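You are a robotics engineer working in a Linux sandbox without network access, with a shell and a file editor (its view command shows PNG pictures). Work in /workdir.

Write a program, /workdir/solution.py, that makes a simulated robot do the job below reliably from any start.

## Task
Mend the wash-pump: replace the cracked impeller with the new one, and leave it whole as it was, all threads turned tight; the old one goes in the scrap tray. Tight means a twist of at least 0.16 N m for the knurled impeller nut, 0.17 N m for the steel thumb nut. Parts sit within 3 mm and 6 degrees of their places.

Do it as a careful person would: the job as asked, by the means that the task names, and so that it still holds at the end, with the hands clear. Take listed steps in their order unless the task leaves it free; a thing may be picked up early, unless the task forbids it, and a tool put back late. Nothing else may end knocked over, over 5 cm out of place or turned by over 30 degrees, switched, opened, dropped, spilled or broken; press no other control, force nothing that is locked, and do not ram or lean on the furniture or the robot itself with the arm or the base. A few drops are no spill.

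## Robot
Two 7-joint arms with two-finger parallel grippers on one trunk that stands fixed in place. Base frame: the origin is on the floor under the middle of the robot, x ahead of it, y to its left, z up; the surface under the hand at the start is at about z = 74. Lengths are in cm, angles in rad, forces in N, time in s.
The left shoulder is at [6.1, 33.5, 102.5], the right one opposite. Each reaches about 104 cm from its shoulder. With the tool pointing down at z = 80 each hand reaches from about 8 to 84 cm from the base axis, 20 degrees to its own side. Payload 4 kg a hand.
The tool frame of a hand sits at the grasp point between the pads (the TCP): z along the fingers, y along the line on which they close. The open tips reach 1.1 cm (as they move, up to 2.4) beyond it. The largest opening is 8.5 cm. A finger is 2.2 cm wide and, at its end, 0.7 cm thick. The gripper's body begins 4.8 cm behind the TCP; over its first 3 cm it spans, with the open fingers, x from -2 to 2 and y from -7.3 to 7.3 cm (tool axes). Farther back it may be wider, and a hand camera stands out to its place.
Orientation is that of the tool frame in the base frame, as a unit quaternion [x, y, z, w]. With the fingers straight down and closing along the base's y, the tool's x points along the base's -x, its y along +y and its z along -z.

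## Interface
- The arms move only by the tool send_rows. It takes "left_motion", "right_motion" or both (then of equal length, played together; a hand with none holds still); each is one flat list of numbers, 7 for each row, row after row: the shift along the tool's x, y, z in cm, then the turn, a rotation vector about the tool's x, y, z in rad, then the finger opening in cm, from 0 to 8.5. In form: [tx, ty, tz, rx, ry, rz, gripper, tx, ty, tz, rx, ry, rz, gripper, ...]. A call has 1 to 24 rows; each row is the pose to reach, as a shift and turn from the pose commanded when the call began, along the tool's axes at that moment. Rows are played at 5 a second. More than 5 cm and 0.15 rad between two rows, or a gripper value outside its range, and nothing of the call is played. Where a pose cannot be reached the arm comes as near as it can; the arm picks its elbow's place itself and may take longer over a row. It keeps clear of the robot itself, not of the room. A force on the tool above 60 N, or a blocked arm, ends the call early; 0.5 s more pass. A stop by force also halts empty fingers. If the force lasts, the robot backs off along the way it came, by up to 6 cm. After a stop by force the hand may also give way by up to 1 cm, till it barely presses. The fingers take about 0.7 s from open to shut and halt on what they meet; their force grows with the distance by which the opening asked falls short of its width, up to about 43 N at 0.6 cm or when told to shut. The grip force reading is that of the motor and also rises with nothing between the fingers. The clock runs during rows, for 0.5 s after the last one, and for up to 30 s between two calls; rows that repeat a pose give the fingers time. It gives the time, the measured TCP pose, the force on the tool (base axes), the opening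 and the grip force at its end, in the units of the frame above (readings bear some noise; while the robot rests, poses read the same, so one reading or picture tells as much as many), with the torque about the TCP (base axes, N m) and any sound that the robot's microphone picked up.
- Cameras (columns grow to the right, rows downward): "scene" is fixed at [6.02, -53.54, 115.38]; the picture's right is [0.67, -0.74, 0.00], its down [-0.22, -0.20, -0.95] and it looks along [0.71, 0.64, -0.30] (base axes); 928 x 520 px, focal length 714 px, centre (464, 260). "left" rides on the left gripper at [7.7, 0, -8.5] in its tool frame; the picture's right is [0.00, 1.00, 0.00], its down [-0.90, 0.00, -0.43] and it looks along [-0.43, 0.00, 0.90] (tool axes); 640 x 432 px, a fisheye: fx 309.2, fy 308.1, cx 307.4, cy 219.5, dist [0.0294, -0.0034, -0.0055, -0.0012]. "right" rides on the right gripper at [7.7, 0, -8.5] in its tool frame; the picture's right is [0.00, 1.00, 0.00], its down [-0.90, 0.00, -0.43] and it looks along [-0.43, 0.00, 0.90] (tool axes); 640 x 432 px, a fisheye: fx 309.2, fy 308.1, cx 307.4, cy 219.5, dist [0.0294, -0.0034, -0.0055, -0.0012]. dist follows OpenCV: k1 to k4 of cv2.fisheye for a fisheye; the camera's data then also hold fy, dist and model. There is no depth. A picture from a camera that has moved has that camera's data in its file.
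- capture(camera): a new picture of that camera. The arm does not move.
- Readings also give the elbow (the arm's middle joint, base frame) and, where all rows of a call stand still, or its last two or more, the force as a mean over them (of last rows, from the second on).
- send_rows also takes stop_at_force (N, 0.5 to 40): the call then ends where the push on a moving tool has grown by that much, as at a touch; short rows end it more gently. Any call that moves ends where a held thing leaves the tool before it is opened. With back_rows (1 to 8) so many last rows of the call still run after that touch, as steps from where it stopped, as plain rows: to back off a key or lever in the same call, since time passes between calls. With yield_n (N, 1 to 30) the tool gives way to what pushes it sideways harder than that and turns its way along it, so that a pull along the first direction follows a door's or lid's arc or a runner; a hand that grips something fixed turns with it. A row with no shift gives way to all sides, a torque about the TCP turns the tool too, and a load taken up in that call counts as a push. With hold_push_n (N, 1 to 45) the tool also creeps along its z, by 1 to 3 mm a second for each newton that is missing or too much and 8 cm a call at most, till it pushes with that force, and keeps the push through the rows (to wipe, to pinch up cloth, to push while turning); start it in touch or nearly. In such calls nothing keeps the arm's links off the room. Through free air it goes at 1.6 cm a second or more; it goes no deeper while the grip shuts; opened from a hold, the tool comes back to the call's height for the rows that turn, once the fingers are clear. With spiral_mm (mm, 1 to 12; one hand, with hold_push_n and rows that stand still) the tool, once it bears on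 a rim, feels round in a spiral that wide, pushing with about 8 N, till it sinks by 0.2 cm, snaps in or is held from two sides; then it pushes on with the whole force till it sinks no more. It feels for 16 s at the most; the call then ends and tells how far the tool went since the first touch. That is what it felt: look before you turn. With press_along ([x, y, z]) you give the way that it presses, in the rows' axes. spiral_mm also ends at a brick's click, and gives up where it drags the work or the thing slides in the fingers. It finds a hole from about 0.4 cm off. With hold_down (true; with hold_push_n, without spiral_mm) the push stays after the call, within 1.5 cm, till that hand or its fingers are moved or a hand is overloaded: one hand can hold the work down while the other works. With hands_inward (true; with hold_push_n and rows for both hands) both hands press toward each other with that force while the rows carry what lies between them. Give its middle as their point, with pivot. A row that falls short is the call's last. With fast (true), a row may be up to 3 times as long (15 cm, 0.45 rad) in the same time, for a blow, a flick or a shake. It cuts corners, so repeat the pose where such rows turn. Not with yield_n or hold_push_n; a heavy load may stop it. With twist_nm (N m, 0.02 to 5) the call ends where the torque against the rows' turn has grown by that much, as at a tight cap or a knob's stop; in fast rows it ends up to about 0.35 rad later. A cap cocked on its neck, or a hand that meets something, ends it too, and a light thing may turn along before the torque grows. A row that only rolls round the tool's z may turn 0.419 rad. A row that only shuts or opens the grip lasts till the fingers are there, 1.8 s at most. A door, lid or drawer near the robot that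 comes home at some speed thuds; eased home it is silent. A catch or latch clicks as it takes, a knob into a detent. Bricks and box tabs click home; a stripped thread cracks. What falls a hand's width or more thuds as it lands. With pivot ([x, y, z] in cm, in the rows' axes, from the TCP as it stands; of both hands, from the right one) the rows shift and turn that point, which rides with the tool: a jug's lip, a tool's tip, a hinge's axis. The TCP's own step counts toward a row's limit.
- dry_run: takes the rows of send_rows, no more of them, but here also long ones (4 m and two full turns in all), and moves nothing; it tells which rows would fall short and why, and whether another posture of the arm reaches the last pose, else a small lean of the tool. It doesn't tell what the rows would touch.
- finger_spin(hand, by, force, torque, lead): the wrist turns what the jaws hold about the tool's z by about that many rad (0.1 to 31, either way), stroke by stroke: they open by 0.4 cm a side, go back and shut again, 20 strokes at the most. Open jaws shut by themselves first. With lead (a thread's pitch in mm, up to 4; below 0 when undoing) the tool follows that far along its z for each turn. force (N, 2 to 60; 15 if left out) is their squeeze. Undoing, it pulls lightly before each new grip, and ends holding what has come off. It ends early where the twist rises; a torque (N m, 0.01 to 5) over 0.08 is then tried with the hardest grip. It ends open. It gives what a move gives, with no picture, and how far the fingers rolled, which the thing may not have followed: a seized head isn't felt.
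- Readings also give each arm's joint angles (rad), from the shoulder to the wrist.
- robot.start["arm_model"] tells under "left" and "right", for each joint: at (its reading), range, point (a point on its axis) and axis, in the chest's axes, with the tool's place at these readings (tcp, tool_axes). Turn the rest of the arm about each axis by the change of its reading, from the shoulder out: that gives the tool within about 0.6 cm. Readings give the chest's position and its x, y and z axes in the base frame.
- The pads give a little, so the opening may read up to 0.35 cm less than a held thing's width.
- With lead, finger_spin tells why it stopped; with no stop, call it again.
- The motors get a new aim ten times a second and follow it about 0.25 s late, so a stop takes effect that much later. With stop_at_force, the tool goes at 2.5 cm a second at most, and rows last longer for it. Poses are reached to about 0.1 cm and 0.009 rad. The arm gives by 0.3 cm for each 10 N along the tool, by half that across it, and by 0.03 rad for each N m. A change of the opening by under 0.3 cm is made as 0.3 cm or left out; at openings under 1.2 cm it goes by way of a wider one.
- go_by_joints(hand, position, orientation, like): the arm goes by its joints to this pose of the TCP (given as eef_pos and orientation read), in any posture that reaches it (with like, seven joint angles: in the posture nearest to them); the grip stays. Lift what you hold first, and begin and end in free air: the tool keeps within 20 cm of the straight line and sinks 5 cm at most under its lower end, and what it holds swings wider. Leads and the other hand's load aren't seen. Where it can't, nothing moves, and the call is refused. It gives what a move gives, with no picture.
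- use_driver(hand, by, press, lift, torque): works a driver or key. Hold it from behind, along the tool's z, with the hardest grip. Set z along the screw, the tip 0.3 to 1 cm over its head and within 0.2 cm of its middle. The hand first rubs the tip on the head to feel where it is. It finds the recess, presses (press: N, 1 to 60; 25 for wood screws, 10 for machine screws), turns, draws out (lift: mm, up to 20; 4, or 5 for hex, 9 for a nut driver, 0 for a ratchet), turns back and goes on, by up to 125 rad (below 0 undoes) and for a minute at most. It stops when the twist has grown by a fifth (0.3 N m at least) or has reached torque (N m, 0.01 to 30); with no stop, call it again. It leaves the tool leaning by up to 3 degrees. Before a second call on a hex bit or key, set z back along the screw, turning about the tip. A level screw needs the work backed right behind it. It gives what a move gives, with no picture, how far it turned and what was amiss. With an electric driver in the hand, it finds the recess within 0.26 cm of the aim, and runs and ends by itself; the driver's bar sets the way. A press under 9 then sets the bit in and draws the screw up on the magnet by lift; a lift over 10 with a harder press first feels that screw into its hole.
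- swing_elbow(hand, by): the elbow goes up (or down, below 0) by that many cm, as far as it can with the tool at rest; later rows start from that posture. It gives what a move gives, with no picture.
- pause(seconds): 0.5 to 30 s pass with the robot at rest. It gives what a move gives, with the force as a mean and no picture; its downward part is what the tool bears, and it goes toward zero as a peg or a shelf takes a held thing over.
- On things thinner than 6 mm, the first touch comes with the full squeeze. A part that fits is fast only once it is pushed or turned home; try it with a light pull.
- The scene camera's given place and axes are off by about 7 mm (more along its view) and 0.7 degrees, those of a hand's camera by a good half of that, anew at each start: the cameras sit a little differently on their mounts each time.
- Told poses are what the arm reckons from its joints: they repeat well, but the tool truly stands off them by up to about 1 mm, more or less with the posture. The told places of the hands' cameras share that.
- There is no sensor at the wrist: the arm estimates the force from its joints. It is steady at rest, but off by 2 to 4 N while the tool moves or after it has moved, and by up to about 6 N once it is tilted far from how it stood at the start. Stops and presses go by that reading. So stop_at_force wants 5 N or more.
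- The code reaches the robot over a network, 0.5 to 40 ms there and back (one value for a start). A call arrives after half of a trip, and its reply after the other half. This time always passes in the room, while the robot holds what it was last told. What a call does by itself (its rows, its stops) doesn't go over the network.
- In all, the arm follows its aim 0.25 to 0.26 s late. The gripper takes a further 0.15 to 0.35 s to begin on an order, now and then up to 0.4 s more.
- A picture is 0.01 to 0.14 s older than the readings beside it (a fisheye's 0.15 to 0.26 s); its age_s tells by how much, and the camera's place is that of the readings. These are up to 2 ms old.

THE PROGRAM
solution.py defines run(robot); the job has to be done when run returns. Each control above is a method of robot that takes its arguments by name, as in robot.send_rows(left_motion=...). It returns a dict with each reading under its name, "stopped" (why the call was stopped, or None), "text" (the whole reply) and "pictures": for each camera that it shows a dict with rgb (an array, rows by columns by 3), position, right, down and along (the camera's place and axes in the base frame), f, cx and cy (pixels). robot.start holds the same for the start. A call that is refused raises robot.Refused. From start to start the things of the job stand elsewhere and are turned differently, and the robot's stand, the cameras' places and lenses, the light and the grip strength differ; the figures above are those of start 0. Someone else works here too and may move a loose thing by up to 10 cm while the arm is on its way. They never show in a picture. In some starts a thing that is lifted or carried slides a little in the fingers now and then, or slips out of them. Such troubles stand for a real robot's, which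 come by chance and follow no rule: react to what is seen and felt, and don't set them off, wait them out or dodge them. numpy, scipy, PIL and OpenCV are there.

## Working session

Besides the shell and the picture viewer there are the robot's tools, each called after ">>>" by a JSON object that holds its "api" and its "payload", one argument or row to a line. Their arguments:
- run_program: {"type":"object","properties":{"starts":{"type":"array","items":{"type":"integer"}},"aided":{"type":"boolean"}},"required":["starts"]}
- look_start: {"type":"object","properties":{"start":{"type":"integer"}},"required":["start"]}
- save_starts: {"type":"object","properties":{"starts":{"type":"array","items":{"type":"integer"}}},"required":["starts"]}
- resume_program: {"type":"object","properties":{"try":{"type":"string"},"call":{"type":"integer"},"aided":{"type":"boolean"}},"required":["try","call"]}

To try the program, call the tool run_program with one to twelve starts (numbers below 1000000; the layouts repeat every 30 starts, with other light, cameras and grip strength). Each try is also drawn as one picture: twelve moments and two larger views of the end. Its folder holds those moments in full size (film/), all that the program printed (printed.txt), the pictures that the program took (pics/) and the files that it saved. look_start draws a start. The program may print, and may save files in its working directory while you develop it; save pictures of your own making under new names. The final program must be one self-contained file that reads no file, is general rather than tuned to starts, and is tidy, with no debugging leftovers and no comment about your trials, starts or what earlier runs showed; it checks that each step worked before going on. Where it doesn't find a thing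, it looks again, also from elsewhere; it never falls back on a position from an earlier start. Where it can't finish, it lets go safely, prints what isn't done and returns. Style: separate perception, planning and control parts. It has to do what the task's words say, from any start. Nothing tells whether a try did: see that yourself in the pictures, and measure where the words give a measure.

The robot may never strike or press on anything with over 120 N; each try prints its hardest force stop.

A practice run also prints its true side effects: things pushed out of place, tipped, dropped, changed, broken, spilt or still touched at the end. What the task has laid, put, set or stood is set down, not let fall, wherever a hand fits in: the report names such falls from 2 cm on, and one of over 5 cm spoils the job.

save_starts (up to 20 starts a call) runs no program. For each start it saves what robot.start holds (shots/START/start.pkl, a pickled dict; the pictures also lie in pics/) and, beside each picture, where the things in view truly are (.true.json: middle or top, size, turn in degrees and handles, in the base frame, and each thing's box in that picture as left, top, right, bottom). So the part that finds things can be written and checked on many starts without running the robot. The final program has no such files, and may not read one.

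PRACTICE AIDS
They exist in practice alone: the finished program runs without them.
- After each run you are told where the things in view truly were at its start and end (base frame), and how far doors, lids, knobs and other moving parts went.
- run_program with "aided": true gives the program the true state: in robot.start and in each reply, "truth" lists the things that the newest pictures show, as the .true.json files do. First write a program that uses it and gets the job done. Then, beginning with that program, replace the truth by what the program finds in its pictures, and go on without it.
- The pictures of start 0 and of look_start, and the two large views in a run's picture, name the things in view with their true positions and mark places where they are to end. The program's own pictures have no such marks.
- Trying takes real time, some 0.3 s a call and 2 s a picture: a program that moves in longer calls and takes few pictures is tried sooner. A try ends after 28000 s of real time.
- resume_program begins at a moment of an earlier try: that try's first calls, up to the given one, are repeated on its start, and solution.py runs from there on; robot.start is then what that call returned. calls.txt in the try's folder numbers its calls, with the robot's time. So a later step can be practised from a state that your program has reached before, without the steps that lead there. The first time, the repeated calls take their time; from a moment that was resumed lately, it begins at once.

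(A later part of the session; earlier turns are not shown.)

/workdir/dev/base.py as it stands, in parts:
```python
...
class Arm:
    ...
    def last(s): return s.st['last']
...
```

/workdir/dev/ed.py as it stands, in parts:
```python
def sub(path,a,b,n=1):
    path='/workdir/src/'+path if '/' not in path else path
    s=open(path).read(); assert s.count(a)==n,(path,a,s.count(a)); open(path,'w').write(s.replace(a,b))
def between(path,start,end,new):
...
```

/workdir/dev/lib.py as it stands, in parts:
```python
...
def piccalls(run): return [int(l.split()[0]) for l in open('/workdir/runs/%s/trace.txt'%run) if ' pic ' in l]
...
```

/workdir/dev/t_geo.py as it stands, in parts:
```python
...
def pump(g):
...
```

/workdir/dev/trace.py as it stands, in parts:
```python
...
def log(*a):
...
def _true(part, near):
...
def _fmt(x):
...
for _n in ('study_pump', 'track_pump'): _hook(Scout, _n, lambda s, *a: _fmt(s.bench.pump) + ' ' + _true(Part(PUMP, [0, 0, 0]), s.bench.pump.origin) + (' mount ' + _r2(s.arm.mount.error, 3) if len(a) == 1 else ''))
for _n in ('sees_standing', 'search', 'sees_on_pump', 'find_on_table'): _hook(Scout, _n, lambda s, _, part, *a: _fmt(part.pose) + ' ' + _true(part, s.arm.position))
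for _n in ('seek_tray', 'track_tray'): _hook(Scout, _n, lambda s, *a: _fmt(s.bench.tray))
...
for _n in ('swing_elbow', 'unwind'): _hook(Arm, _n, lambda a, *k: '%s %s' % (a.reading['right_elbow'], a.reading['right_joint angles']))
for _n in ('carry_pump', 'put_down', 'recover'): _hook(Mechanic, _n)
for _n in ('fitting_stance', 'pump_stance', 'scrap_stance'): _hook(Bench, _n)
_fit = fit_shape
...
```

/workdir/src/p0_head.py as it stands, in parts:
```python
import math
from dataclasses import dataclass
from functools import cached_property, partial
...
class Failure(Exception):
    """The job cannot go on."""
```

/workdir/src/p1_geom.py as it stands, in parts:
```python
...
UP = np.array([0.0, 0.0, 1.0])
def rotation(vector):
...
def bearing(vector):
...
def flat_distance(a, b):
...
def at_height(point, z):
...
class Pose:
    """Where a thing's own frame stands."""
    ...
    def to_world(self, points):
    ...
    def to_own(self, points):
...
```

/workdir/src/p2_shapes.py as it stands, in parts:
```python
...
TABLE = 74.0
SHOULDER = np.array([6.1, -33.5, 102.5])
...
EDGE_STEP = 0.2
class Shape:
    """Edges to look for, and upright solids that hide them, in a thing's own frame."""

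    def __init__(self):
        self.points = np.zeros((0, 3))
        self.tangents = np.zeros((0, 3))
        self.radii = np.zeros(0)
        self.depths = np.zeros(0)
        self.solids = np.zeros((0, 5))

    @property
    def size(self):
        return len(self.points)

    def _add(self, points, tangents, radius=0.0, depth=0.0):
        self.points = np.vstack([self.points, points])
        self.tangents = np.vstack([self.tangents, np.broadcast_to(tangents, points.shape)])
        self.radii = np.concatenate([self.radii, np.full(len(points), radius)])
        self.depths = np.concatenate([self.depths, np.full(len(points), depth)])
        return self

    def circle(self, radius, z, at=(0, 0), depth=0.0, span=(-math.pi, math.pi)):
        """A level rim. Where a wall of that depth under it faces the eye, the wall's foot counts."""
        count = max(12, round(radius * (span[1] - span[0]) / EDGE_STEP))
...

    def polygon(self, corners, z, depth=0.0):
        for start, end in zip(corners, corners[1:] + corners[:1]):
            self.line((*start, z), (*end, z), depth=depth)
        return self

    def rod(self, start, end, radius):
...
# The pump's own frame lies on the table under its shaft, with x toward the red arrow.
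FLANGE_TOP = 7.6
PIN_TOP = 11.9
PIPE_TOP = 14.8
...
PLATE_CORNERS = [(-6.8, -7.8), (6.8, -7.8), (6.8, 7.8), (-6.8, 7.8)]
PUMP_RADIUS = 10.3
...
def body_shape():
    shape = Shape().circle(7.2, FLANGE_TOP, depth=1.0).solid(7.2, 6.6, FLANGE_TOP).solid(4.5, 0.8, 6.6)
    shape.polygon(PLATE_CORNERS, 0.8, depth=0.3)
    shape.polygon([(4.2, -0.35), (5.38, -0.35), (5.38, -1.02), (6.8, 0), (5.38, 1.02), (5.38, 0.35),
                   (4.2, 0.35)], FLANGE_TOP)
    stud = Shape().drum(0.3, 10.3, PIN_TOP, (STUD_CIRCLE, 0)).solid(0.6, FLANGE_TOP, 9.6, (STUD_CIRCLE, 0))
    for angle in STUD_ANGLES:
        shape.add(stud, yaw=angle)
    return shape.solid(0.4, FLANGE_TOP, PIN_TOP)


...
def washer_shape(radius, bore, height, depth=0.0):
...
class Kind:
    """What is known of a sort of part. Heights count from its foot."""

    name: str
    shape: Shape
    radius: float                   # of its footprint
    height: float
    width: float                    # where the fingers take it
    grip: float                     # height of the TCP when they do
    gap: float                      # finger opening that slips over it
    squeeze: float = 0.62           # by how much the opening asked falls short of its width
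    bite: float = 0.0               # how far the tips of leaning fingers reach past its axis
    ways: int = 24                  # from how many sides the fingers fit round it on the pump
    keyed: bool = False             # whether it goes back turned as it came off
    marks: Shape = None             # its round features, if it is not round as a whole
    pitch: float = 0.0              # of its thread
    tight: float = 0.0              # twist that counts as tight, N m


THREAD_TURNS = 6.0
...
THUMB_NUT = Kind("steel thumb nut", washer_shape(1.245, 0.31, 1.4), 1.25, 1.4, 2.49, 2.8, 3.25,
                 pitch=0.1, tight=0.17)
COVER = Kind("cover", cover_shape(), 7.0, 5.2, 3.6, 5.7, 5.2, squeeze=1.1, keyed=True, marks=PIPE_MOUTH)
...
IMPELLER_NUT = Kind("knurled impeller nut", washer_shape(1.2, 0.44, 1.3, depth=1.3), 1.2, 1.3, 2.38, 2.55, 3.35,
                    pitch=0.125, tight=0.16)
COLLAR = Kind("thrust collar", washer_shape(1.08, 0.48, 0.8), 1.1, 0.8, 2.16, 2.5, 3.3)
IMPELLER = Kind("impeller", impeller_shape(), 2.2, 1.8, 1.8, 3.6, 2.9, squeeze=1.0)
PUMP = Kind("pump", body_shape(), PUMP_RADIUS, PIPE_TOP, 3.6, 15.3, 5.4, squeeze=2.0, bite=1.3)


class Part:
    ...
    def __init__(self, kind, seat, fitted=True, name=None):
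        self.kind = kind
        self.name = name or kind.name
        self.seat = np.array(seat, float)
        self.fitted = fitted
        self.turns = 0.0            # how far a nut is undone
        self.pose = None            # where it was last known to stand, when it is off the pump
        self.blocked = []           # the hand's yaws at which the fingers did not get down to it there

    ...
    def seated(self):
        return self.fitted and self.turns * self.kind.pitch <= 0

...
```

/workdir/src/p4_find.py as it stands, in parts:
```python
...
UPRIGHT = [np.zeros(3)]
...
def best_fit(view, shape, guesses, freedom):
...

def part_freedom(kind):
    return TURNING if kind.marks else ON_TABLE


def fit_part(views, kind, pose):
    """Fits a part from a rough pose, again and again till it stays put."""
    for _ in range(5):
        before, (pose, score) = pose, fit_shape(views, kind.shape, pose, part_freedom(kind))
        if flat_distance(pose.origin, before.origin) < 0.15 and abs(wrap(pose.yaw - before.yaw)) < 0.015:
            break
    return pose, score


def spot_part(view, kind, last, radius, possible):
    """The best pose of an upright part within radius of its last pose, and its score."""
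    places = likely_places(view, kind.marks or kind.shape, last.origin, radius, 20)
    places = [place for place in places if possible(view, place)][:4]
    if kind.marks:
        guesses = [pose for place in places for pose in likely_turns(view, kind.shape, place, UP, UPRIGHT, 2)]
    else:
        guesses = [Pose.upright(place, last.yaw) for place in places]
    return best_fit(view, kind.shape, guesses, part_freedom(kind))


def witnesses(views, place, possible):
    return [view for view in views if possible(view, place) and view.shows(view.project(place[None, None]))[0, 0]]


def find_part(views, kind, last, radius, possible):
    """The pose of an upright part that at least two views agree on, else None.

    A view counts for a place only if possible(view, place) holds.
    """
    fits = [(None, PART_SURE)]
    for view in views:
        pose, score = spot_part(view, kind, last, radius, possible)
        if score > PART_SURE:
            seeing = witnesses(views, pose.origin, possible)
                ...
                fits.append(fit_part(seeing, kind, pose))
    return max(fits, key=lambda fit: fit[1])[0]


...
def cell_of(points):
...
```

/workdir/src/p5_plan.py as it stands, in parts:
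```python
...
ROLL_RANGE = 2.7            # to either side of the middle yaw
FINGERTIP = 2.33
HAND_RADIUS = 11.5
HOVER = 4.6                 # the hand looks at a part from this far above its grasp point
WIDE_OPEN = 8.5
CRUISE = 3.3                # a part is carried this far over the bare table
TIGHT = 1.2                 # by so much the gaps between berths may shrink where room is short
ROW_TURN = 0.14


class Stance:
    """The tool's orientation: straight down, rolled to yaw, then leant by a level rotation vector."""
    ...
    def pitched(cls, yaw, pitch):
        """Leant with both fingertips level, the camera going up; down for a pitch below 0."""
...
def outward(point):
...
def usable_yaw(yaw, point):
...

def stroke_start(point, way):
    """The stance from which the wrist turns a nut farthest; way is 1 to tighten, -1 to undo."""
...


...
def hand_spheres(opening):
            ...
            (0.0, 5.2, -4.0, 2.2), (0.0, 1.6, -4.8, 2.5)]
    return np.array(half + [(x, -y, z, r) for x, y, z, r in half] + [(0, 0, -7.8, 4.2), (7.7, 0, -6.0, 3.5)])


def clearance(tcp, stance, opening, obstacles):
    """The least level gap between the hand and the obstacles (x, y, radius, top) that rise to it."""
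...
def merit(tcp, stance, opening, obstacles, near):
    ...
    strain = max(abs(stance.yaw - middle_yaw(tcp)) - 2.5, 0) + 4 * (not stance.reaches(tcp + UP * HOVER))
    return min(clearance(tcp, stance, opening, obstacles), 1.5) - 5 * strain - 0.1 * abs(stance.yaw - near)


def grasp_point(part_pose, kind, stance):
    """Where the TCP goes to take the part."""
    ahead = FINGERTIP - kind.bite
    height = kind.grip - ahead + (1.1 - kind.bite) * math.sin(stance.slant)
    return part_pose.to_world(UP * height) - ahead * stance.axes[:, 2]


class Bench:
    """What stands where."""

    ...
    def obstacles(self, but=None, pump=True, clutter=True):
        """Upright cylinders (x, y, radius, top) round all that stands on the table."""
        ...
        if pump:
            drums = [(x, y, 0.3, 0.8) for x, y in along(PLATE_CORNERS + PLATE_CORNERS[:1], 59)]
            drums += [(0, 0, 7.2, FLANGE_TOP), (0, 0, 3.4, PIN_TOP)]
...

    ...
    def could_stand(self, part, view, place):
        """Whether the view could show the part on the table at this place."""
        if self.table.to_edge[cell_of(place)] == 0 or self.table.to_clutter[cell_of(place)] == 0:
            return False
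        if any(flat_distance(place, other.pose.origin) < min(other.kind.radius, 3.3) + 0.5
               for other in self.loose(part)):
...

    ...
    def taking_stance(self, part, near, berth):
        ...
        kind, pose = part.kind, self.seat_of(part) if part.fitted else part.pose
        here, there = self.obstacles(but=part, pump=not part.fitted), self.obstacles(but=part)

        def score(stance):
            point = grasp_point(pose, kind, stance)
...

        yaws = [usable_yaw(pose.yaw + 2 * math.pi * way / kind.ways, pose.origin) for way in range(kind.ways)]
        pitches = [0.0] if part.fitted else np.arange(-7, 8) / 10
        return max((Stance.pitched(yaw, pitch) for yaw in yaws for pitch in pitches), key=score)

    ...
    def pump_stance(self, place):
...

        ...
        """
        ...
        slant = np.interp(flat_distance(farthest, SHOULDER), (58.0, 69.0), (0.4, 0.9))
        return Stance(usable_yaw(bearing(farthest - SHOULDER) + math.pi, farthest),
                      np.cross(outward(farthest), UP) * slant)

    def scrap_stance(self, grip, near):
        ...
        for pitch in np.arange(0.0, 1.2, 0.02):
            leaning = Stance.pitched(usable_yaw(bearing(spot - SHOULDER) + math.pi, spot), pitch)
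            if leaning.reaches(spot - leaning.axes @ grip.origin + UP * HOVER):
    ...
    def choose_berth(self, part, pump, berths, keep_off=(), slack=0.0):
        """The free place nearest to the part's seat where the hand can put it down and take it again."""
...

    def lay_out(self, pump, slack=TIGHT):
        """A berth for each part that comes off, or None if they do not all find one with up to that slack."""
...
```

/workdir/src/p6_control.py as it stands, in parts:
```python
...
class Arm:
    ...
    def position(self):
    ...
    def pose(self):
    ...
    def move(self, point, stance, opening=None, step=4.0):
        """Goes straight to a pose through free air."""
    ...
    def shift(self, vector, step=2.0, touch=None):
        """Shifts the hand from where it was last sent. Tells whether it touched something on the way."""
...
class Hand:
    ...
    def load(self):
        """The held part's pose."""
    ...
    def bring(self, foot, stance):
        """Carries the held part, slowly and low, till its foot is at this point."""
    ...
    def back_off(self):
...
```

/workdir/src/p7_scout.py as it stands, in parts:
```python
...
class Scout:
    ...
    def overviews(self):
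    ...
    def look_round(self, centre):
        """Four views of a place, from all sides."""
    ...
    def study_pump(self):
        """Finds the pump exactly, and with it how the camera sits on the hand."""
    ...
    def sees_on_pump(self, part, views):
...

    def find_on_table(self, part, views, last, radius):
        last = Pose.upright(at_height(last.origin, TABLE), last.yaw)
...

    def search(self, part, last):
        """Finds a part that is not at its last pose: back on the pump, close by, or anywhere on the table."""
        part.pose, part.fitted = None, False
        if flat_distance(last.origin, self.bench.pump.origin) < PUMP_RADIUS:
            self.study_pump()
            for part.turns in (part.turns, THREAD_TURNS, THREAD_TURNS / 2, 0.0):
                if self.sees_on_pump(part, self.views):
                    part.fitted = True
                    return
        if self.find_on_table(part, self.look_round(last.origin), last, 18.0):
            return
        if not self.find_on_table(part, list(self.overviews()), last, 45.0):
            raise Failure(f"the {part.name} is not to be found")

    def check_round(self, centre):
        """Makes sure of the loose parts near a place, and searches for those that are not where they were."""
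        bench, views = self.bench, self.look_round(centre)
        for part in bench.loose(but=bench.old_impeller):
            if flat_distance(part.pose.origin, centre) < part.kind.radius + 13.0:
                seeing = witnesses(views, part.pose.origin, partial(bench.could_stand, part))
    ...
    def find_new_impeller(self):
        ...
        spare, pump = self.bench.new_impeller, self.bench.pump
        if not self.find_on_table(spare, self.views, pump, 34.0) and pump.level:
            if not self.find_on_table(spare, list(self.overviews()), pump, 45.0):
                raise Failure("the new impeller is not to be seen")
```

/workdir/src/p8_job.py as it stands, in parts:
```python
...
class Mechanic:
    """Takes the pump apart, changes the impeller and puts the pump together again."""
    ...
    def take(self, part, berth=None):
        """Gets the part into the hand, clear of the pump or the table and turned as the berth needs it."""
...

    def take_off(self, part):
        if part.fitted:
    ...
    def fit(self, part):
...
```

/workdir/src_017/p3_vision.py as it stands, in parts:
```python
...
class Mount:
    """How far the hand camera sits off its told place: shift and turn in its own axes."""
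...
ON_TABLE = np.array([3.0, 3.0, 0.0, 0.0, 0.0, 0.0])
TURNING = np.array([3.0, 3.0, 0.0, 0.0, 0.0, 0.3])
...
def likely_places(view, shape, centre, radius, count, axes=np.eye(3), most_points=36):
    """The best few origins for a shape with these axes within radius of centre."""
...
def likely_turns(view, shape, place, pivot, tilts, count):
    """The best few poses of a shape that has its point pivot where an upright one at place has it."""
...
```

```bash
cd /workdir; cat > /tmp/e.py <<'EOF'
exec(open('/workdir/dev/ed.py').read())
sub('p0_head.py','import dataclass','import dataclass, replace')
sub('p2_shapes.py','''    def polygon(''','''    def arch(self, radius, x):
        """The upper half of a rim that stands on edge across x."""
        angles = np.linspace(0, math.pi, round(math.pi * radius / EDGE_STEP))
        out = np.stack([0 * angles, np.cos(angles), np.sin(angles)], 1)
        return self._add(out * radius + [x, 0, radius], np.cross([1, 0, 0], out))

    def polygon(''')
sub('p2_shapes.py','''    bite: float = 0.0               # how far the tips of leaning fingers reach past its axis
    ways: int = 24                  # from how many sides the fingers fit round it on the pump
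''','''    ways: int = 24                  # from how many sides the fingers fit round it
    leans: tuple = tuple(np.arange(-7, 8) / 10)     # the pitches at which the hand may take it
''')
sub('p2_shapes.py','''    pitch: float = 0.0              # of its thread
''','''    yaws: tuple = (0.0,)            # how to turn them when looking for it
    lead: float = 0.0               # of its thread
''')
for f in ('p2_shapes.py','p5_plan.py','p6_control.py','p7_scout.py','p8_job.py','/workdir/dev/trace.py'):
    p=f if '/' in f else '/workdir/src/'+f; s=open(p).read().replace('kind.pitch','kind.lead').replace('pitch=0.1','lead=0.1'); open(p,'w').write(s)
sub('p2_shapes.py','''3.6, 15.3, 5.4, squeeze=2.0, bite=1.3)
''','''3.6, 14.83, 5.4, squeeze=2.0)


def upside_down(kind, shape):
    return replace(kind, shape=shape, grip=2.55, leans=(-0.75,))


def on_its_side(kind, length):
    radius, end = kind.width / 2, length / 2
    shape = Shape().arch(radius, -end).arch(radius, end).rod((-end, 0, radius), (end, 0, radius), radius)
    return replace(kind, shape=shape, height=kind.width, ways=2, leans=(-0.2, 0.0, 0.2),
                   yaws=tuple(np.radians(range(0, 180, 30))))


# How else the small parts can come to rest after a fall.
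UPSETS = {THUMB_NUT: [upside_down(THUMB_NUT, washer_shape(0.85, 0.31, 1.4).circle(1.245, 1.0, depth=1.0)),
                      on_its_side(THUMB_NUT, 1.0)],
          IMPELLER_NUT: [on_its_side(IMPELLER_NUT, 1.3)],
          COLLAR: [on_its_side(COLLAR, 0.8)]}
''')
sub('p2_shapes.py','''        self.kind = kind
        self.name''','''        self.lies = [kind, *UPSETS.get(kind, [])]
        self.kind = kind            # the one of its lies that it has now
        self.name''')
sub('p2_shapes.py','''    @property
    def seated(self):''','''    @property
    def upright(self):
        return self.kind is self.lies[0]

    @property
    def seated(self):''')
sub('p2_shapes.py','FLANGE_TOP = 7.6\n','PLATE_TOP = 0.8\nFLANGE_TOP = 7.6\n')
sub('p2_shapes.py','shape.polygon(PLATE_CORNERS, 0.8,','shape.polygon(PLATE_CORNERS, PLATE_TOP,')
# perception
between('p4_find.py','def part_freedom(','def fit_part(','''def part_freedom(kind):
    return TURNING if kind.marks or len(kind.yaws) > 1 else ON_TABLE


''')
between('p4_find.py','def spot_part(','def witnesses(','''def spot_part(view, kind, last, radius, possible):
    """The best pose of a part within radius of its last pose and at that height, and its score."""
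    guesses = []
    for axes in (rotation(UP * (last.yaw + yaw)) for yaw in kind.yaws):
        places = likely_places(view, kind.marks or kind.shape, last.origin, radius, 20, axes)
        for place in [place for place in places if possible(view, place)][:4]:
            guesses += likely_turns(view, kind.shape, place, UP, UPRIGHT, 2) if kind.marks else [Pose(place, axes)]
    return best_fit(view, kind.shape, guesses, part_freedom(kind))


''')
sub('p4_find.py','''    """The pose of an upright part that at least two views agree on, else None.''','''    """The pose of a part that at least two views agree on, else None, and its score.''')
sub('p4_find.py','''    return max(fits, key=lambda fit: fit[1])[0]''','''    return max(fits, key=lambda fit: fit[1])''')
# planning
sub('p5_plan.py','''    return min(clearance(tcp, stance, opening, obstacles), 1.5) - 5 * strain - 0.1 * abs(stance.yaw - near)''','''    room = clearance(tcp, stance, opening, obstacles)
    return min(5 * room, room, 1.5) - 5 * strain - 0.1 * abs(stance.yaw - near)''')
between('p5_plan.py','def grasp_point(','class Bench','''def grasp_point(part_pose, kind, stance):
    """Where the TCP goes to take the part. Leaning fingers reach past its axis, and no deeper than upright ones."""
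    height = kind.grip - FINGERTIP + 1.1 * math.sin(stance.slant) + BITE * math.cos(stance.slant)
    return part_pose.to_world(UP * height) - (FINGERTIP - BITE) * stance.axes[:, 2]


''')
sub('p5_plan.py','FINGERTIP = 2.33\n','FINGERTIP = 2.33\nBITE = 1.3\n')
sub('p5_plan.py','''    return np.array(half + [(x, -y, z, r) for x, y, z, r in half] + [(0, 0, -7.8, 4.2), (7.7, 0, -6.0, 3.5)])''','''    trunk = [(0.0, 0.0, z, 4.2) for z in (-7.8, -13.0, -19.0, -25.0)]
    return np.array(half + [(x, -y, z, r) for x, y, z, r in half] + trunk + [(7.7, 0.0, -6.0, 3.5)])''')
sub('p5_plan.py','drums = [(x, y, 0.3, 0.8) for','drums = [(x, y, 0.3, PLATE_TOP) for')
sub('p5_plan.py','''        """Whether the view could show the part on the table at this place."""
        if self.table.to_edge[cell_of(place)] == 0 or self.table.to_clutter[cell_of(place)] == 0:
            return False
''','''        """Whether the view could show the part at this place on the table, the pump's base plate or its flange."""
        x, y, z = self.pump.to_own(place)
        if place[2] < TABLE + 0.1:
            borne = self.table.to_edge[cell_of(place)] > 0 and self.table.to_clutter[cell_of(place)] > 0
        else:
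            borne = (np.abs([x, y]) < PLATE_CORNERS[2]).all() if z < 1.0 else 3.0 < math.hypot(x, y) < 7.2
        if not borne:
            return False
''')
sub('p5_plan.py','''        here, there = self.obstacles(but=part, pump=not part.fitted), self.obstacles(but=part)
''','''        here, there = self.obstacles(but=part, pump=not part.fitted), self.obstacles(but=part)
        here = np.vstack([here[here[:, 3] > pose.origin[2] + 0.1], here[-1]])
''')
sub('p5_plan.py','else np.arange(-7, 8) / 10','else kind.leans')
sub('p5_plan.py','''    def lay_out(self''','''    def tipping_place(self, part):
        """A free place, and the nearly level stance there that has room to lie behind it."""
        things, tried = self.obstacles(), list(self.spoilt)
        while (place := self.choose_berth(part, self.pump, {}, tried, TIGHT)) is not None:
            stance = Stance.pitched(camera_outward(place), TIPPING_PITCH)
            if min(clearance(place + UP * TIPPING_HEIGHT, way, part.kind.gap, things)
                   for way in (stance, Stance(stance.yaw))) > 0.5 and self.table.to_edge[cell_of(place)] > 5.0:
                return place, stance
            tried.append((place, 1.5))
        raise Failure(f"there is no room to turn the {part.name} over")

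    def lay_out(self''')
sub('p5_plan.py','ROW_TURN = 0.14\n','''TIPPING_PITCH = 1.32        # with the TCP at this height, the hand just clears the table
TIPPING_HEIGHT = 2.5
ROW_TURN = 0.14
''')
sub('p5_plan.py','''def stroke_start(''','''def camera_outward(point):
    """The yaw at which the camera points away from the shoulder."""
    return usable_yaw(bearing(point - SHOULDER) + math.pi, point)


def stroke_start(''')
sub('p5_plan.py','''        return Stance(usable_yaw(bearing(farthest - SHOULDER) + math.pi, farthest),
                      np.cross(outward(farthest), UP) * slant)''','''        return Stance.pitched(camera_outward(farthest), slant)''')
sub('p5_plan.py','usable_yaw(bearing(spot - SHOULDER) + math.pi, spot), pitch','camera_outward(spot), pitch')
# looking
between('p7_scout.py','    def find_on_table(','    def search(','''    def find_loose(self, part, views, last, radius, lies, floors=(0.0,)):
        """Tells whether the views show the part in one of these lies, on a floor at one of these heights."""
        finds = [(*find_part(views, kind, Pose.upright(at_height(last.origin, TABLE + floor), last.yaw), radius,
                             partial(self.bench.could_stand, part)), kind) for kind, floor in product(lies, floors)]
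        part.pose, _, part.kind = max(finds, key=lambda find: find[1])
        return part.pose is not None

''')
between('p7_scout.py','    def search(','    def check_round(','''    def search(self, part, last):
        """Finds a part that is not at its last pose: back on its seat, close by, or anywhere on the table."""
        bench = self.bench
        part.pose, part.fitted, part.kind = None, False, part.lies[0]
        if flat_distance(last.origin, bench.pump.origin) < PUMP_RADIUS:
            self.study_pump()
            for part.turns in (part.turns, THREAD_TURNS, THREAD_TURNS / 2, 0.0):
                if self.sees_on_pump(part, self.views):
                    part.fitted = True
                    return
        if self.find_loose(part, self.look_round(last.origin), last, 18.0, part.lies):
            return
        self.study_pump()
        if self.find_loose(part, self.views, bench.pump, PUMP_RADIUS, part.lies, (0.0, PLATE_TOP, FLANGE_TOP)):
            return
        if not self.find_loose(part, list(self.overviews()), last, 45.0, part.lies):
            raise Failure(f"the {part.name} is not to be found")

''')
sub('p7_scout.py','self.find_on_table(spare, self.views, pump, 34.0)','self.find_loose(spare, self.views, pump, 34.0, spare.lies)')
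sub('p7_scout.py','self.find_on_table(spare, list(self.overviews()), pump, 45.0)','self.find_loose(spare, list(self.overviews()), pump, 45.0, spare.lies)')
# job
sub('p8_job.py','''    def take_off(self''','''    def tip_over(self, part):
        """Swings the hand up till it is nearly level and lets the held part topple, to stand it upright."""
        hand, arm = self.hand, self.arm
        place, level = self.bench.tipping_place(part)
        hand.bring(place + UP * CRUISE, Stance(level.yaw))
        arm.move(place + UP * (TIPPING_HEIGHT + 3.0), level)
        arm.shift(-UP * (arm.position[2] - TABLE - TIPPING_HEIGHT), step=0.25, touch=10.0)
        hand.back_off()
        arm.move(arm.position, Stance(level.yaw))
        self.scout.search(part, Pose.upright(place))

    def take_off(self''')
sub('/workdir/dev/trace.py',"'find_on_table'","'find_loose'")
sub('/workdir/dev/trace.py',"_fmt(part.pose) + ' ' + _true(part, s.arm.position))","_fmt(part.pose) + ' lie %d ' % part.lies.index(part.kind) + _true(part, s.arm.position))")
sub('/workdir/dev/trace.py',"'carry_pump', 'put_down'","'carry_pump', 'tip_over', 'put_down'")
sub('/workdir/dev/trace.py',"'fitting_stance', ","'fitting_stance', 'tipping_place', ")
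EOF
python3 /tmp/e.py
cat >> dev/trace.py <<'EOF'
_fpart = find_part
def find_part(views, kind, last, *a):
    out = _fpart(views, kind, last, *a)
    if out[0] is not None: log('  found', 'h%.1f' % kind.height, kind.leans[0], _fmt(out))
    return out
EOF
cat > dev/q_flip.py <<'EOF'
def _probe(m, part):
    nut = m.bench.thumb_nuts[0]
    for k in range(5):
        if nut.upright:
            shape = nut.kind.shape
            nut.kind = replace(nut.lies[1 if k == 0 else 2], shape=shape, yaws=(0.0,), ways=24, grip=2.7, leans=(-0.75,) if k == 0 else (-0.2,)); nut.lies.append(nut.kind)
        m.take(nut); del nut.lies[3:]
        m.tip_over(nut)
Mechanic.take_off = _probe
EOF
dev/build.sh '{"last":3,"state":"/workdir/runs/022_start3/state_03.pkl","probe":"/workdir/dev/q_flip.py"}'; sed -n '118,122p' runs/022_start3/calls.txt | cut -c1-100
```

```text
2034 solution.py
118 235.1 s send_rows
119 236.1 s pause
120 236.2 s capture
121 237.4 s send_rows
122 238.3 s send_rows
```

>>> {"api": "resume_program", "payload": {
  "try": "022_start3",
  "call": 120,
  "aided": true
}}

```text
start 3: the program ran to its end; ended at 372 s after 98 calls; force stops 0; side effects: none; picture: runs/024_start3/film.png
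truly, at the start (base frame, cm): wash pump motor middle [65.4, -23.6, 80.8], turned -32.0 degrees; diffuser ring middle [65.1, -23.4, 83.4], turned -32.0 degrees; pump cover middle [64.9, -23.0, 87.0], turned -32.0 degrees; steel thumb nut middle [67.9, -18.3, 85.7], turned -32.0 degrees; steel thumb nut middle [59.1, -23.1, 85.1], turned -32.0 degrees; steel thumb nut middle [67.6, -28.4, 86.3], turned -32.0 degrees; scrap top [70.2, 6.9, 74.4], turned 53.0 degrees; scrap tray middle [70.2, 6.9, 75.4], turned 53.0 degrees
truly, at the end (base frame, cm): wash pump motor middle [61.1, -15.8, 80.0], turned -29.0 degrees; new impeller middle [68.2, -29.1, 74.9], turned -68.0 degrees; diffuser ring middle [61.1, -15.8, 82.6], turned -29.0 degrees; pump cover middle [61.2, -15.5, 86.2], turned -29.0 degrees; knurled impeller nut middle [61.1, -15.8, 85.1], turned -29.0 degrees; steel thumb nut middle [63.9, -10.7, 84.9], turned -29.0 degrees; steel thumb nut middle [55.3, -15.9, 84.9], turned -29.0 degrees; steel thumb nut middle [60.5, -31.6, 74.7], turned -116.0 degrees; scrap top [70.2, 6.9, 74.4], turned 53.0 degrees
Trying again (thumb nut 2: the arm does not get there).
Trying again (thumb nut 2: the arm does not get there).
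Trying again (thumb nut 2: the arm does not get there).
Trying again (thumb nut 2: the arm does not get there).
Trying again (thumb nut 2: the arm does not get there).
Trying again (thumb nut 2: the arm does not get there).
Stopped: thumb nut 2: the arm does not get there.
Not done: take off the thumb nut 2.
```

```bash
cd /workdir; head -8 runs/024_start3/trace.txt | cut -c1-200; head -8 runs/024_start3/rows.txt | cut -c1-330; grep -c . runs/024_start3/rows.txt; grep -n "def pitched" -A4 src/p5_plan.py
```

```text
 120    0.0 == STEP 3 take off the thumb nut 2 (320 s)
 129  251.5   pic 1
 129  251.5   fit sees_standing score 0.81 moved [0.20 0.14 0.00] 0.0
 129  251.5 sees_standing thumb nut 1 -> True P[74.58 -27.51 74.00] -170.0/0.0 lie 3 true [74.5, -27.8, 74.7] -88/0
 129  251.5 hover_over thumb nut 1 None -> S(-5.06 0.75) 
 135  259.3 close_on thumb nut 1 P[74.58 -27.51 74.00] -170.0/0.0 -> None p[74.32, -28.13, 76.77] F[-1.1, -0.2, -1.6] op 2.48 20.6 turns 6.88 true [74.4, -27.7, 74.7] -88/0
 136  260.4 lift 0.900 -> None p[74.29, -28.08, 77.7] F[-1.0, 0.0, -0.1] op 2.48 21.1 turns 6.88 true [74.4, -27.7, 75.6] -88/0
 136  260.4 tipping_place thumb nut 1 -> [60.80 -31.60 74.00] S(-3.11 1.32) 
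121 237.4 send_rows 3 [0.00 0.00 -8.36 0.00 0.00 -0.00 3.25]  p [74.37, -27.71, 89.73] F [-1.9, 0.4, -1.8] M [0.05, -0.41, -0.02] op 3.29 0.0 q [-0.10,1.19,-0.90,0.51,0.81,1.62,2.80]  
122 238.3 send_rows 2 [4.47 -0.59 0.01 0.00 -0.00 0.00 3.25]  p [69.82, -28.16, 89.84] F [-0.7, -1.1, 1.8] M [0.26, -0.12, 0.0] op 3.29 0.1 q [-0.23,1.08,-0.96,0.87,0.81,1.49,2.65]  
123 242.8 send_rows 20 [-0.17 -0.21 0.05 -0.29 0.36 2.36 3.25]  p [70.09, -28.43, 89.73] F [0.5, -0.1, -1.0] M [0.07, 0.01, 0.02] op 3.29 0.1 q [-0.38,0.95,-0.67,1.08,0.22,1.11,0.60]  
124 247.4 send_rows 20 [-0.07 0.15 -0.06 0.45 -0.06 2.35 3.25]  p [70.11, -28.51, 89.66] F [-0.5, 0.5, 0.7] M [0.01, -0.07, -0.12] op 3.29 0.0 q [-0.43,0.91,-0.36,1.24,-0.52,0.99,-1.18]  
125 248.3 send_rows 2 [0.04 -0.07 -0.11 0.01 -0.04 0.24 3.25]  p [70.11, -28.67, 89.77] F [0.9, -0.2, -1.3] M [0.15, 0.0, 0.0] op 3.29 0.0 q [-0.42,0.91,-0.32,1.25,-0.59,1.00,-1.36]  
126 249.3 send_rows 2 [-1.25 -3.66 1.19 -0.00 -0.00 -0.00 3.25]  p [74.17, -28.21, 89.7] F [1.7, -1.2, -0.2] M [0.26, -0.02, 0.05] op 3.29 0.0 q [-0.37,0.99,-0.29,1.05,-0.57,1.09,-1.42]  
127 250.4 send_rows 3 [5.73 0.01 5.97 0.00 0.00 0.01 3.25]  p [74.23, -28.37, 81.55] F [-1.1, -0.3, -0.8] M [0.26, -0.23, -0.17] op 3.29 0.1 q [-0.38,1.11,-0.30,1.10,-0.60,0.95,-1.31]  
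128 251.5 pause 0 []  p [74.2, -28.38, 81.51] F [-1.2, -0.5, -1.5] M [0.38, -0.24, -0.14] op 3.29 0.0 q [-0.38,1.10,-0.30,1.10,-0.60,0.95,-1.31]  
92
32:    def pitched(cls, yaw, pitch):
33-        """Leant with both fingertips level, the camera going up; down for a pitch below 0."""
34-        return cls(yaw, np.cross(UP, heading(yaw)) * pitch)
35-
36-    @property
```

```bash
cd /workdir; sed -n '9,16p' runs/024_start3/trace.txt | cut -c1-200; awk '$1>=137 && $1<=150' runs/024_start3/rows.txt | sed 's/ F \[.*\] op/ op/' | cut -c1-260
```

```text
 143  277.1 back_off  -> None p[60.84, -31.58, 81.46] F[4.7, 1.2, -1.3] op 3.29 0.0 turns 6.88 true [61.5, -31.8, 74.7] 153/180
 148  287.0   pic 2
 151  290.8   pic 3
 154  294.8   pic 4
 157  298.6   pic 5
 157  298.6   found h1.4 -0.7 P[61.54 -31.57 74.00] 0.0/0.0 0.705
 157  298.6   found h1.4 -0.75 P[61.52 -31.56 74.00] 0.0/0.0 0.647
 157  298.6 find_loose thumb nut 1  P[60.80 -31.60 74.00] 0.0/0.0 18.000  -> True P[61.54 -31.57 74.00] 0.0/0.0 lie 0 true [61.5, -31.8, 74.7] 153/180
137 266.0 send_rows 20 [2.96 10.25 -6.79 -0.47 0.48 -1.52 1.87]  p [62.35, -31.07, 80.66] op 2.48 21.4 q [-0.20,0.84,-0.29,1.44,0.10,0.83,-0.41]  
138 267.6 send_rows 5 [-2.59 1.68 0.63 -0.14 -0.03 -0.39 1.87]  p [59.33, -31.6, 79.78] op 2.48 20.9 q [-0.15,0.82,-0.29,1.50,0.28,0.86,-0.20]  
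139 268.4 send_rows 1 [0.05 0.05 -0.01 -0.01 -0.00 0.00 1.87]  p [59.42, -31.67, 79.81] op 2.48 20.9 q [-0.14,0.82,-0.28,1.50,0.28,0.85,-0.21]  
140 271.9 send_rows 10 [1.38 -0.02 0.31 0.00 1.32 0.00 1.87]  p [60.91, -31.58, 79.54] op 2.48 21.5 q [0.39,1.35,0.44,2.39,-0.12,-1.80,-0.50]  
141 275.3 send_rows 13 [-2.94 -0.01 0.76 0.00 0.00 0.00 1.87] 10.0 p [60.87, -31.62, 76.88] op 2.48 20.8 q [0.38,1.41,0.41,2.34,-0.14,-1.81,-0.50] stopped in row 13 (right hand): the force on the tool changed by as mu 
142 276.2 send_rows 1 [0.00 0.00 0.00 0.00 0.00 0.00 3.25]  p [60.85, -31.63, 76.9] op 3.29 0.0 q [0.38,1.41,0.41,2.34,-0.15,-1.81,-0.50]  
143 277.1 send_rows 2 [4.45 0.01 -1.17 0.00 -0.00 -0.00 3.25]  p [60.84, -31.58, 81.46] op 3.29 0.0 q [0.39,1.28,0.45,2.42,-0.09,-1.78,-0.49]  
144 280.9 send_rows 10 [0.00 0.00 0.00 0.00 -1.32 0.00 3.25]  p [60.86, -31.61, 81.45] op 3.29 0.0 q [-0.28,0.87,-0.55,1.43,0.50,0.97,-0.36]  
145 282.2 send_rows 3 [0.05 -0.03 -8.28 -0.00 -0.00 -0.00 3.25]  p [60.86, -31.65, 89.72] op 3.29 0.2 q [-0.29,0.77,-0.58,1.34,0.43,1.15,-0.30]  
146 285.9 send_rows 16 [-0.01 -0.08 -7.28 -0.01 0.00 2.11 8.50]  p [60.8, -31.64, 97.01] op 8.5 0.1 q [-0.02,0.63,-0.08,1.22,0.04,1.30,-2.13]  
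147 287.0 pause 0 []  p [60.82, -31.62, 97.0] op 8.5 0.1 q [-0.02,0.63,-0.08,1.22,0.04,1.30,-2.13]  
149 289.8 send_rows 11 [-0.01 0.02 0.70 0.00 0.01 -1.50 8.50]  p [60.79, -31.52, 96.29] op 8.5 0.0 q [-0.20,0.67,-0.43,1.23,0.28,1.29,-0.79]  
150 290.8 pause 0 []  p [60.81, -31.51, 96.27] op 8.5 0.2 q [-0.20,0.67,-0.43,1.23,0.28,1.29,-0.80]  
```

```bash
cd /workdir; sed -n '17,26p' runs/024_start3/trace.txt | cut -c1-200; awk '$1>=158 && $1<=166' runs/024_start3/rows.txt | sed 's/ F \[.*\] op/ op/' | cut -c1-330
cat > dev/t_inv.py <<'EOF'
exec(open('/workdir/dev/lib.py').read()); exec(open('/workdir/dev/st.py').read())
m=Mount(); m.error=pickle.load(open('/workdir/runs/022_start3/state_03.pkl','rb'))['mount']
run='024_start3'; ps=sorted(glob.glob('/workdir/runs/%s/pics/*_right.png'%run),key=lambda p:int(os.path.basename(p).split('_')[0])); print([os.path.basename(p) for p in ps][-9:], piccalls(run))
EOF
python3 dev/t_inv.py
```

```text
 157  298.6 search thumb nut 1 P[60.80 -31.60 74.00] 0.0/0.0 -> None P[61.54 -31.57 74.00] 0.0/0.0 lie 0 true [61.5, -31.8, 74.7] 153/180
 157  298.6 tip_over thumb nut 1 -> None 
 161  305.7   pic 6
 161  305.7   fit sees_standing score 0.66 moved [-0.24 0.01 0.00] 0.0
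 161  305.7 sees_standing thumb nut 1 -> True P[61.30 -31.57 74.00] 0.0/0.0 lie 3 true [61.5, -31.8, 74.7] 153/180
 161  305.7 hover_over thumb nut 1 None -> S(-0.52 0.20) 
 165  311.3 close_on thumb nut 1 P[61.30 -31.57 74.00] 0.0/0.0 -> None p[61.16, -31.43, 76.88] F[-1.1, 0.1, -1.4] op 2.42 20.8 turns 6.88 true [61.6, -31.7, 74.7] 152/180
 166  312.4 lift 0.900 -> None p[61.24, -31.43, 77.86] F[-0.4, -1.3, -1.6] op 2.42 20.8 turns 6.88 true [61.6, -31.7, 75.7] 152/179
 166  312.4 tipping_place thumb nut 1 -> [60.80 -31.60 74.00] S(-3.11 1.32) 
 174  329.6 back_off  -> None p[60.74, -31.64, 81.03] F[2.5, 2.4, -1.6] op 3.33 0.2 turns 6.88 true [60.5, -31.6, 74.7] -116/0
158 303.3 send_rows 3 [-0.32 0.43 5.17 -0.02 -0.20 -0.19 3.25]  p [61.33, -31.4, 89.72] op 3.29 0.0 q [-0.48,0.88,-1.09,1.52,1.00,1.18,1.83]  
159 304.6 send_rows 3 [1.56 -0.07 8.10 0.00 -0.00 0.00 3.25]  p [61.3, -31.54, 81.48] op 3.29 0.1 q [-0.45,0.97,-0.98,1.61,1.12,1.02,1.72]  
160 305.7 pause 0 []  p [61.32, -31.55, 81.53] op 3.29 0.1 q [-0.45,0.97,-0.98,1.61,1.12,1.02,1.72]  
162 306.5 send_rows 1 [0.21 -0.03 -0.04 0.00 -0.00 0.00 3.25]  p [61.15, -31.43, 81.52] op 3.29 0.0 q [-0.44,0.97,-0.97,1.61,1.12,1.03,1.71]  
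163 309.4 send_rows 12 [0.93 -0.02 4.55 0.00 0.00 0.00 3.25] 10.0 p [61.11, -31.51, 76.76] op 3.29 0.0 q [-0.42,1.04,-0.92,1.63,1.21,0.96,1.64]  
164 310.1 send_rows 1 [-0.01 0.04 -0.11 -0.01 -0.00 0.00 3.25]  p [61.16, -31.43, 76.88] op 3.29 0.1 q [-0.42,1.04,-0.92,1.64,1.21,0.95,1.63]  
165 311.3 send_rows 1 [0.00 0.00 0.00 0.00 0.00 0.00 1.87]  p [61.16, -31.43, 76.88] op 2.42 20.8 q [-0.42,1.04,-0.92,1.64,1.21,0.95,1.63]  
166 312.4 send_rows 3 [-0.18 0.00 -0.88 0.00 0.00 0.00 1.87] 14.0 p [61.24, -31.43, 77.86] op 2.42 20.8 q [-0.43,1.02,-0.93,1.63,1.19,0.97,1.65]  
['150_right.png', '161_right.png', '182_right.png', '185_right.png', '188_right.png', '192_right.png', '196_right.png'] [129, 148, 151, 154, 157, 161]
```

```bash
cd /workdir; sed -n '27,32p' runs/024_start3/trace.txt | cut -c1-200; awk '$1>=168 && $1<=182' runs/024_start3/rows.txt | sed 's/ F \[.*\] op/ op/' | cut -c1-330; ls runs/024_start3/pics | grep right.png | tr '\n' ' '
```

```text
 181  339.9 ! search thumb nut 1 P[60.80 -31.60 74.00] 0.0/0.0 Mishap('the arm does not get there')
 181  339.9 ! tip_over thumb nut 1 Mishap('the arm does not get there')
 183  341.6 back_off  -> None p[60.68, -31.72, 94.61] F[-1.3, 0.2, -1.0] op 8.5 0.2 
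 188  345.3 ! check_round [60.82 -31.66 92.31] Mishap('the arm does not get there')
 188  345.3 ! recover thumb nut 2 Mishap('the arm does not get there')
 190  347.0 back_off  -> None p[59.92, -31.63, 96.9] F[-0.9, 0.0, -1.3] op 8.5 0.0 
168 318.6 send_rows 1 [0.14 0.03 -0.01 0.01 -0.00 0.01 1.87]  p [60.47, -31.64, 80.19] op 2.42 21.0 q [-0.28,0.89,-0.55,1.45,0.52,0.95,-0.38]  
169 319.3 send_rows 1 [-0.05 -0.03 0.03 -0.00 -0.00 0.00 1.87]  p [60.35, -31.58, 80.06] op 2.42 20.8 q [-0.28,0.89,-0.55,1.45,0.52,0.94,-0.38]  
170 320.1 send_rows 1 [0.07 0.04 -0.10 -0.00 -0.00 0.00 1.87]  p [60.44, -31.62, 80.18] op 2.42 20.5 q [-0.27,0.89,-0.55,1.44,0.52,0.96,-0.38]  
171 323.7 send_rows 10 [0.36 -0.01 0.68 0.01 1.32 0.00 1.87]  p [60.87, -31.55, 79.58] op 2.42 20.4 q [0.46,1.38,0.52,2.39,-0.15,-1.79,-0.61]  
172 326.9 send_rows 13 [-2.99 0.01 0.76 0.00 0.00 0.00 1.87] 10.0 p [60.89, -31.59, 76.84] op 2.42 20.9 q [0.45,1.44,0.49,2.34,-0.17,-1.79,-0.60]  
173 328.7 send_rows 1 [0.00 0.00 0.00 0.00 0.00 0.00 3.25]  p [60.89, -31.57, 76.83] op 3.33 0.1 q [0.45,1.43,0.49,2.35,-0.17,-1.79,-0.60]  
174 329.6 send_rows 2 [4.44 -0.01 -1.20 -0.00 0.00 0.00 3.25]  p [60.74, -31.64, 81.03] op 3.33 0.2 q [0.45,1.33,0.53,2.42,-0.11,-1.78,-0.59]  
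175 333.5 send_rows 10 [0.00 0.00 0.00 -0.00 -1.32 -0.00 3.25]  p [60.74, -31.7, 81.14] op 3.33 0.1 q [0.49,0.94,0.87,1.48,2.38,-1.08,-2.57]  
176 334.6 send_rows 3 [0.07 0.04 -8.59 -0.00 0.00 -0.00 3.25]  p [60.74, -31.67, 89.67] op 3.33 0.1 q [0.51,0.83,0.95,1.39,2.46,-1.25,-2.63]  
177 337.0 send_rows 16 [0.14 -0.05 -7.33 -0.01 -0.01 2.11 8.50]  p [60.82, -31.66, 92.3] op 8.5 0.2 q [0.59,1.40,2.03,1.33,1.65,-2.05,-3.06]  right hand out of reach, approached as far as the arm can: row 7 (row 7: joint 6, 7 at its end (1 is at the shoulder); short by 0.5 cm and 0.157 rad)
178 337.7 send_rows 10 [-0.05 -0.02 -4.70 0.00 -0.00 1.35 8.50]  p [60.82, -31.66, 92.32] op 8.5 0.0 q [0.58,1.40,2.03,1.33,1.65,-2.05,-3.06]  right hand out of reach, approached as far as the arm can: row 1 (row 1: joint 6, 7 at its end (1 is at the shoulder); short by 0.5 cm and 0.14 rad)
179 338.5 send_rows 10 [-0.06 -0.03 -4.68 0.00 0.00 1.35 8.50]  p [60.82, -31.66, 92.32] op 8.5 0.2 q [0.58,1.40,2.03,1.33,1.65,-2.05,-3.06]  right hand out of reach, approached as far as the arm can: row 1 (row 1: joint 6, 7 at its end (1 is at the shoulder); short by 0.5 cm and 0.14 rad)
180 339.2 send_rows 10 [-0.05 -0.02 -4.68 0.00 -0.00 1.35 8.50]  p [60.82, -31.66, 92.31] op 8.5 0.1 q [0.59,1.40,2.03,1.33,1.65,-2.05,-3.06]  right hand out of reach, approached as far as the arm can: row 1 (row 1: joint 6, 7 at its end (1 is at the shoulder); short by 0.5 cm and 0.14 rad)
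181 339.9 send_rows 10 [-0.06 -0.03 -4.69 0.00 0.00 1.35 8.50]  p [60.82, -31.66, 92.31] op 8.5 0.1 q [0.59,1.40,2.03,1.33,1.65,-2.05,-3.06]  right hand out of reach, approached as far as the arm can: row 1 (row 1: joint 6, 7 at its end (1 is at the shoulder); short by 0.5 cm and 0.14 rad)
182 340.7 send_rows 1 [0.00 0.00 0.00 0.00 0.00 0.00 8.50]  p [60.82, -31.66, 92.32] op 8.5 0.0 q [0.59,1.40,2.03,1.33,1.65,-2.05,-3.06]  
150_right.png 161_right.png 182_right.png 185_right.png 188_right.png 192_right.png 196_right.png 
```

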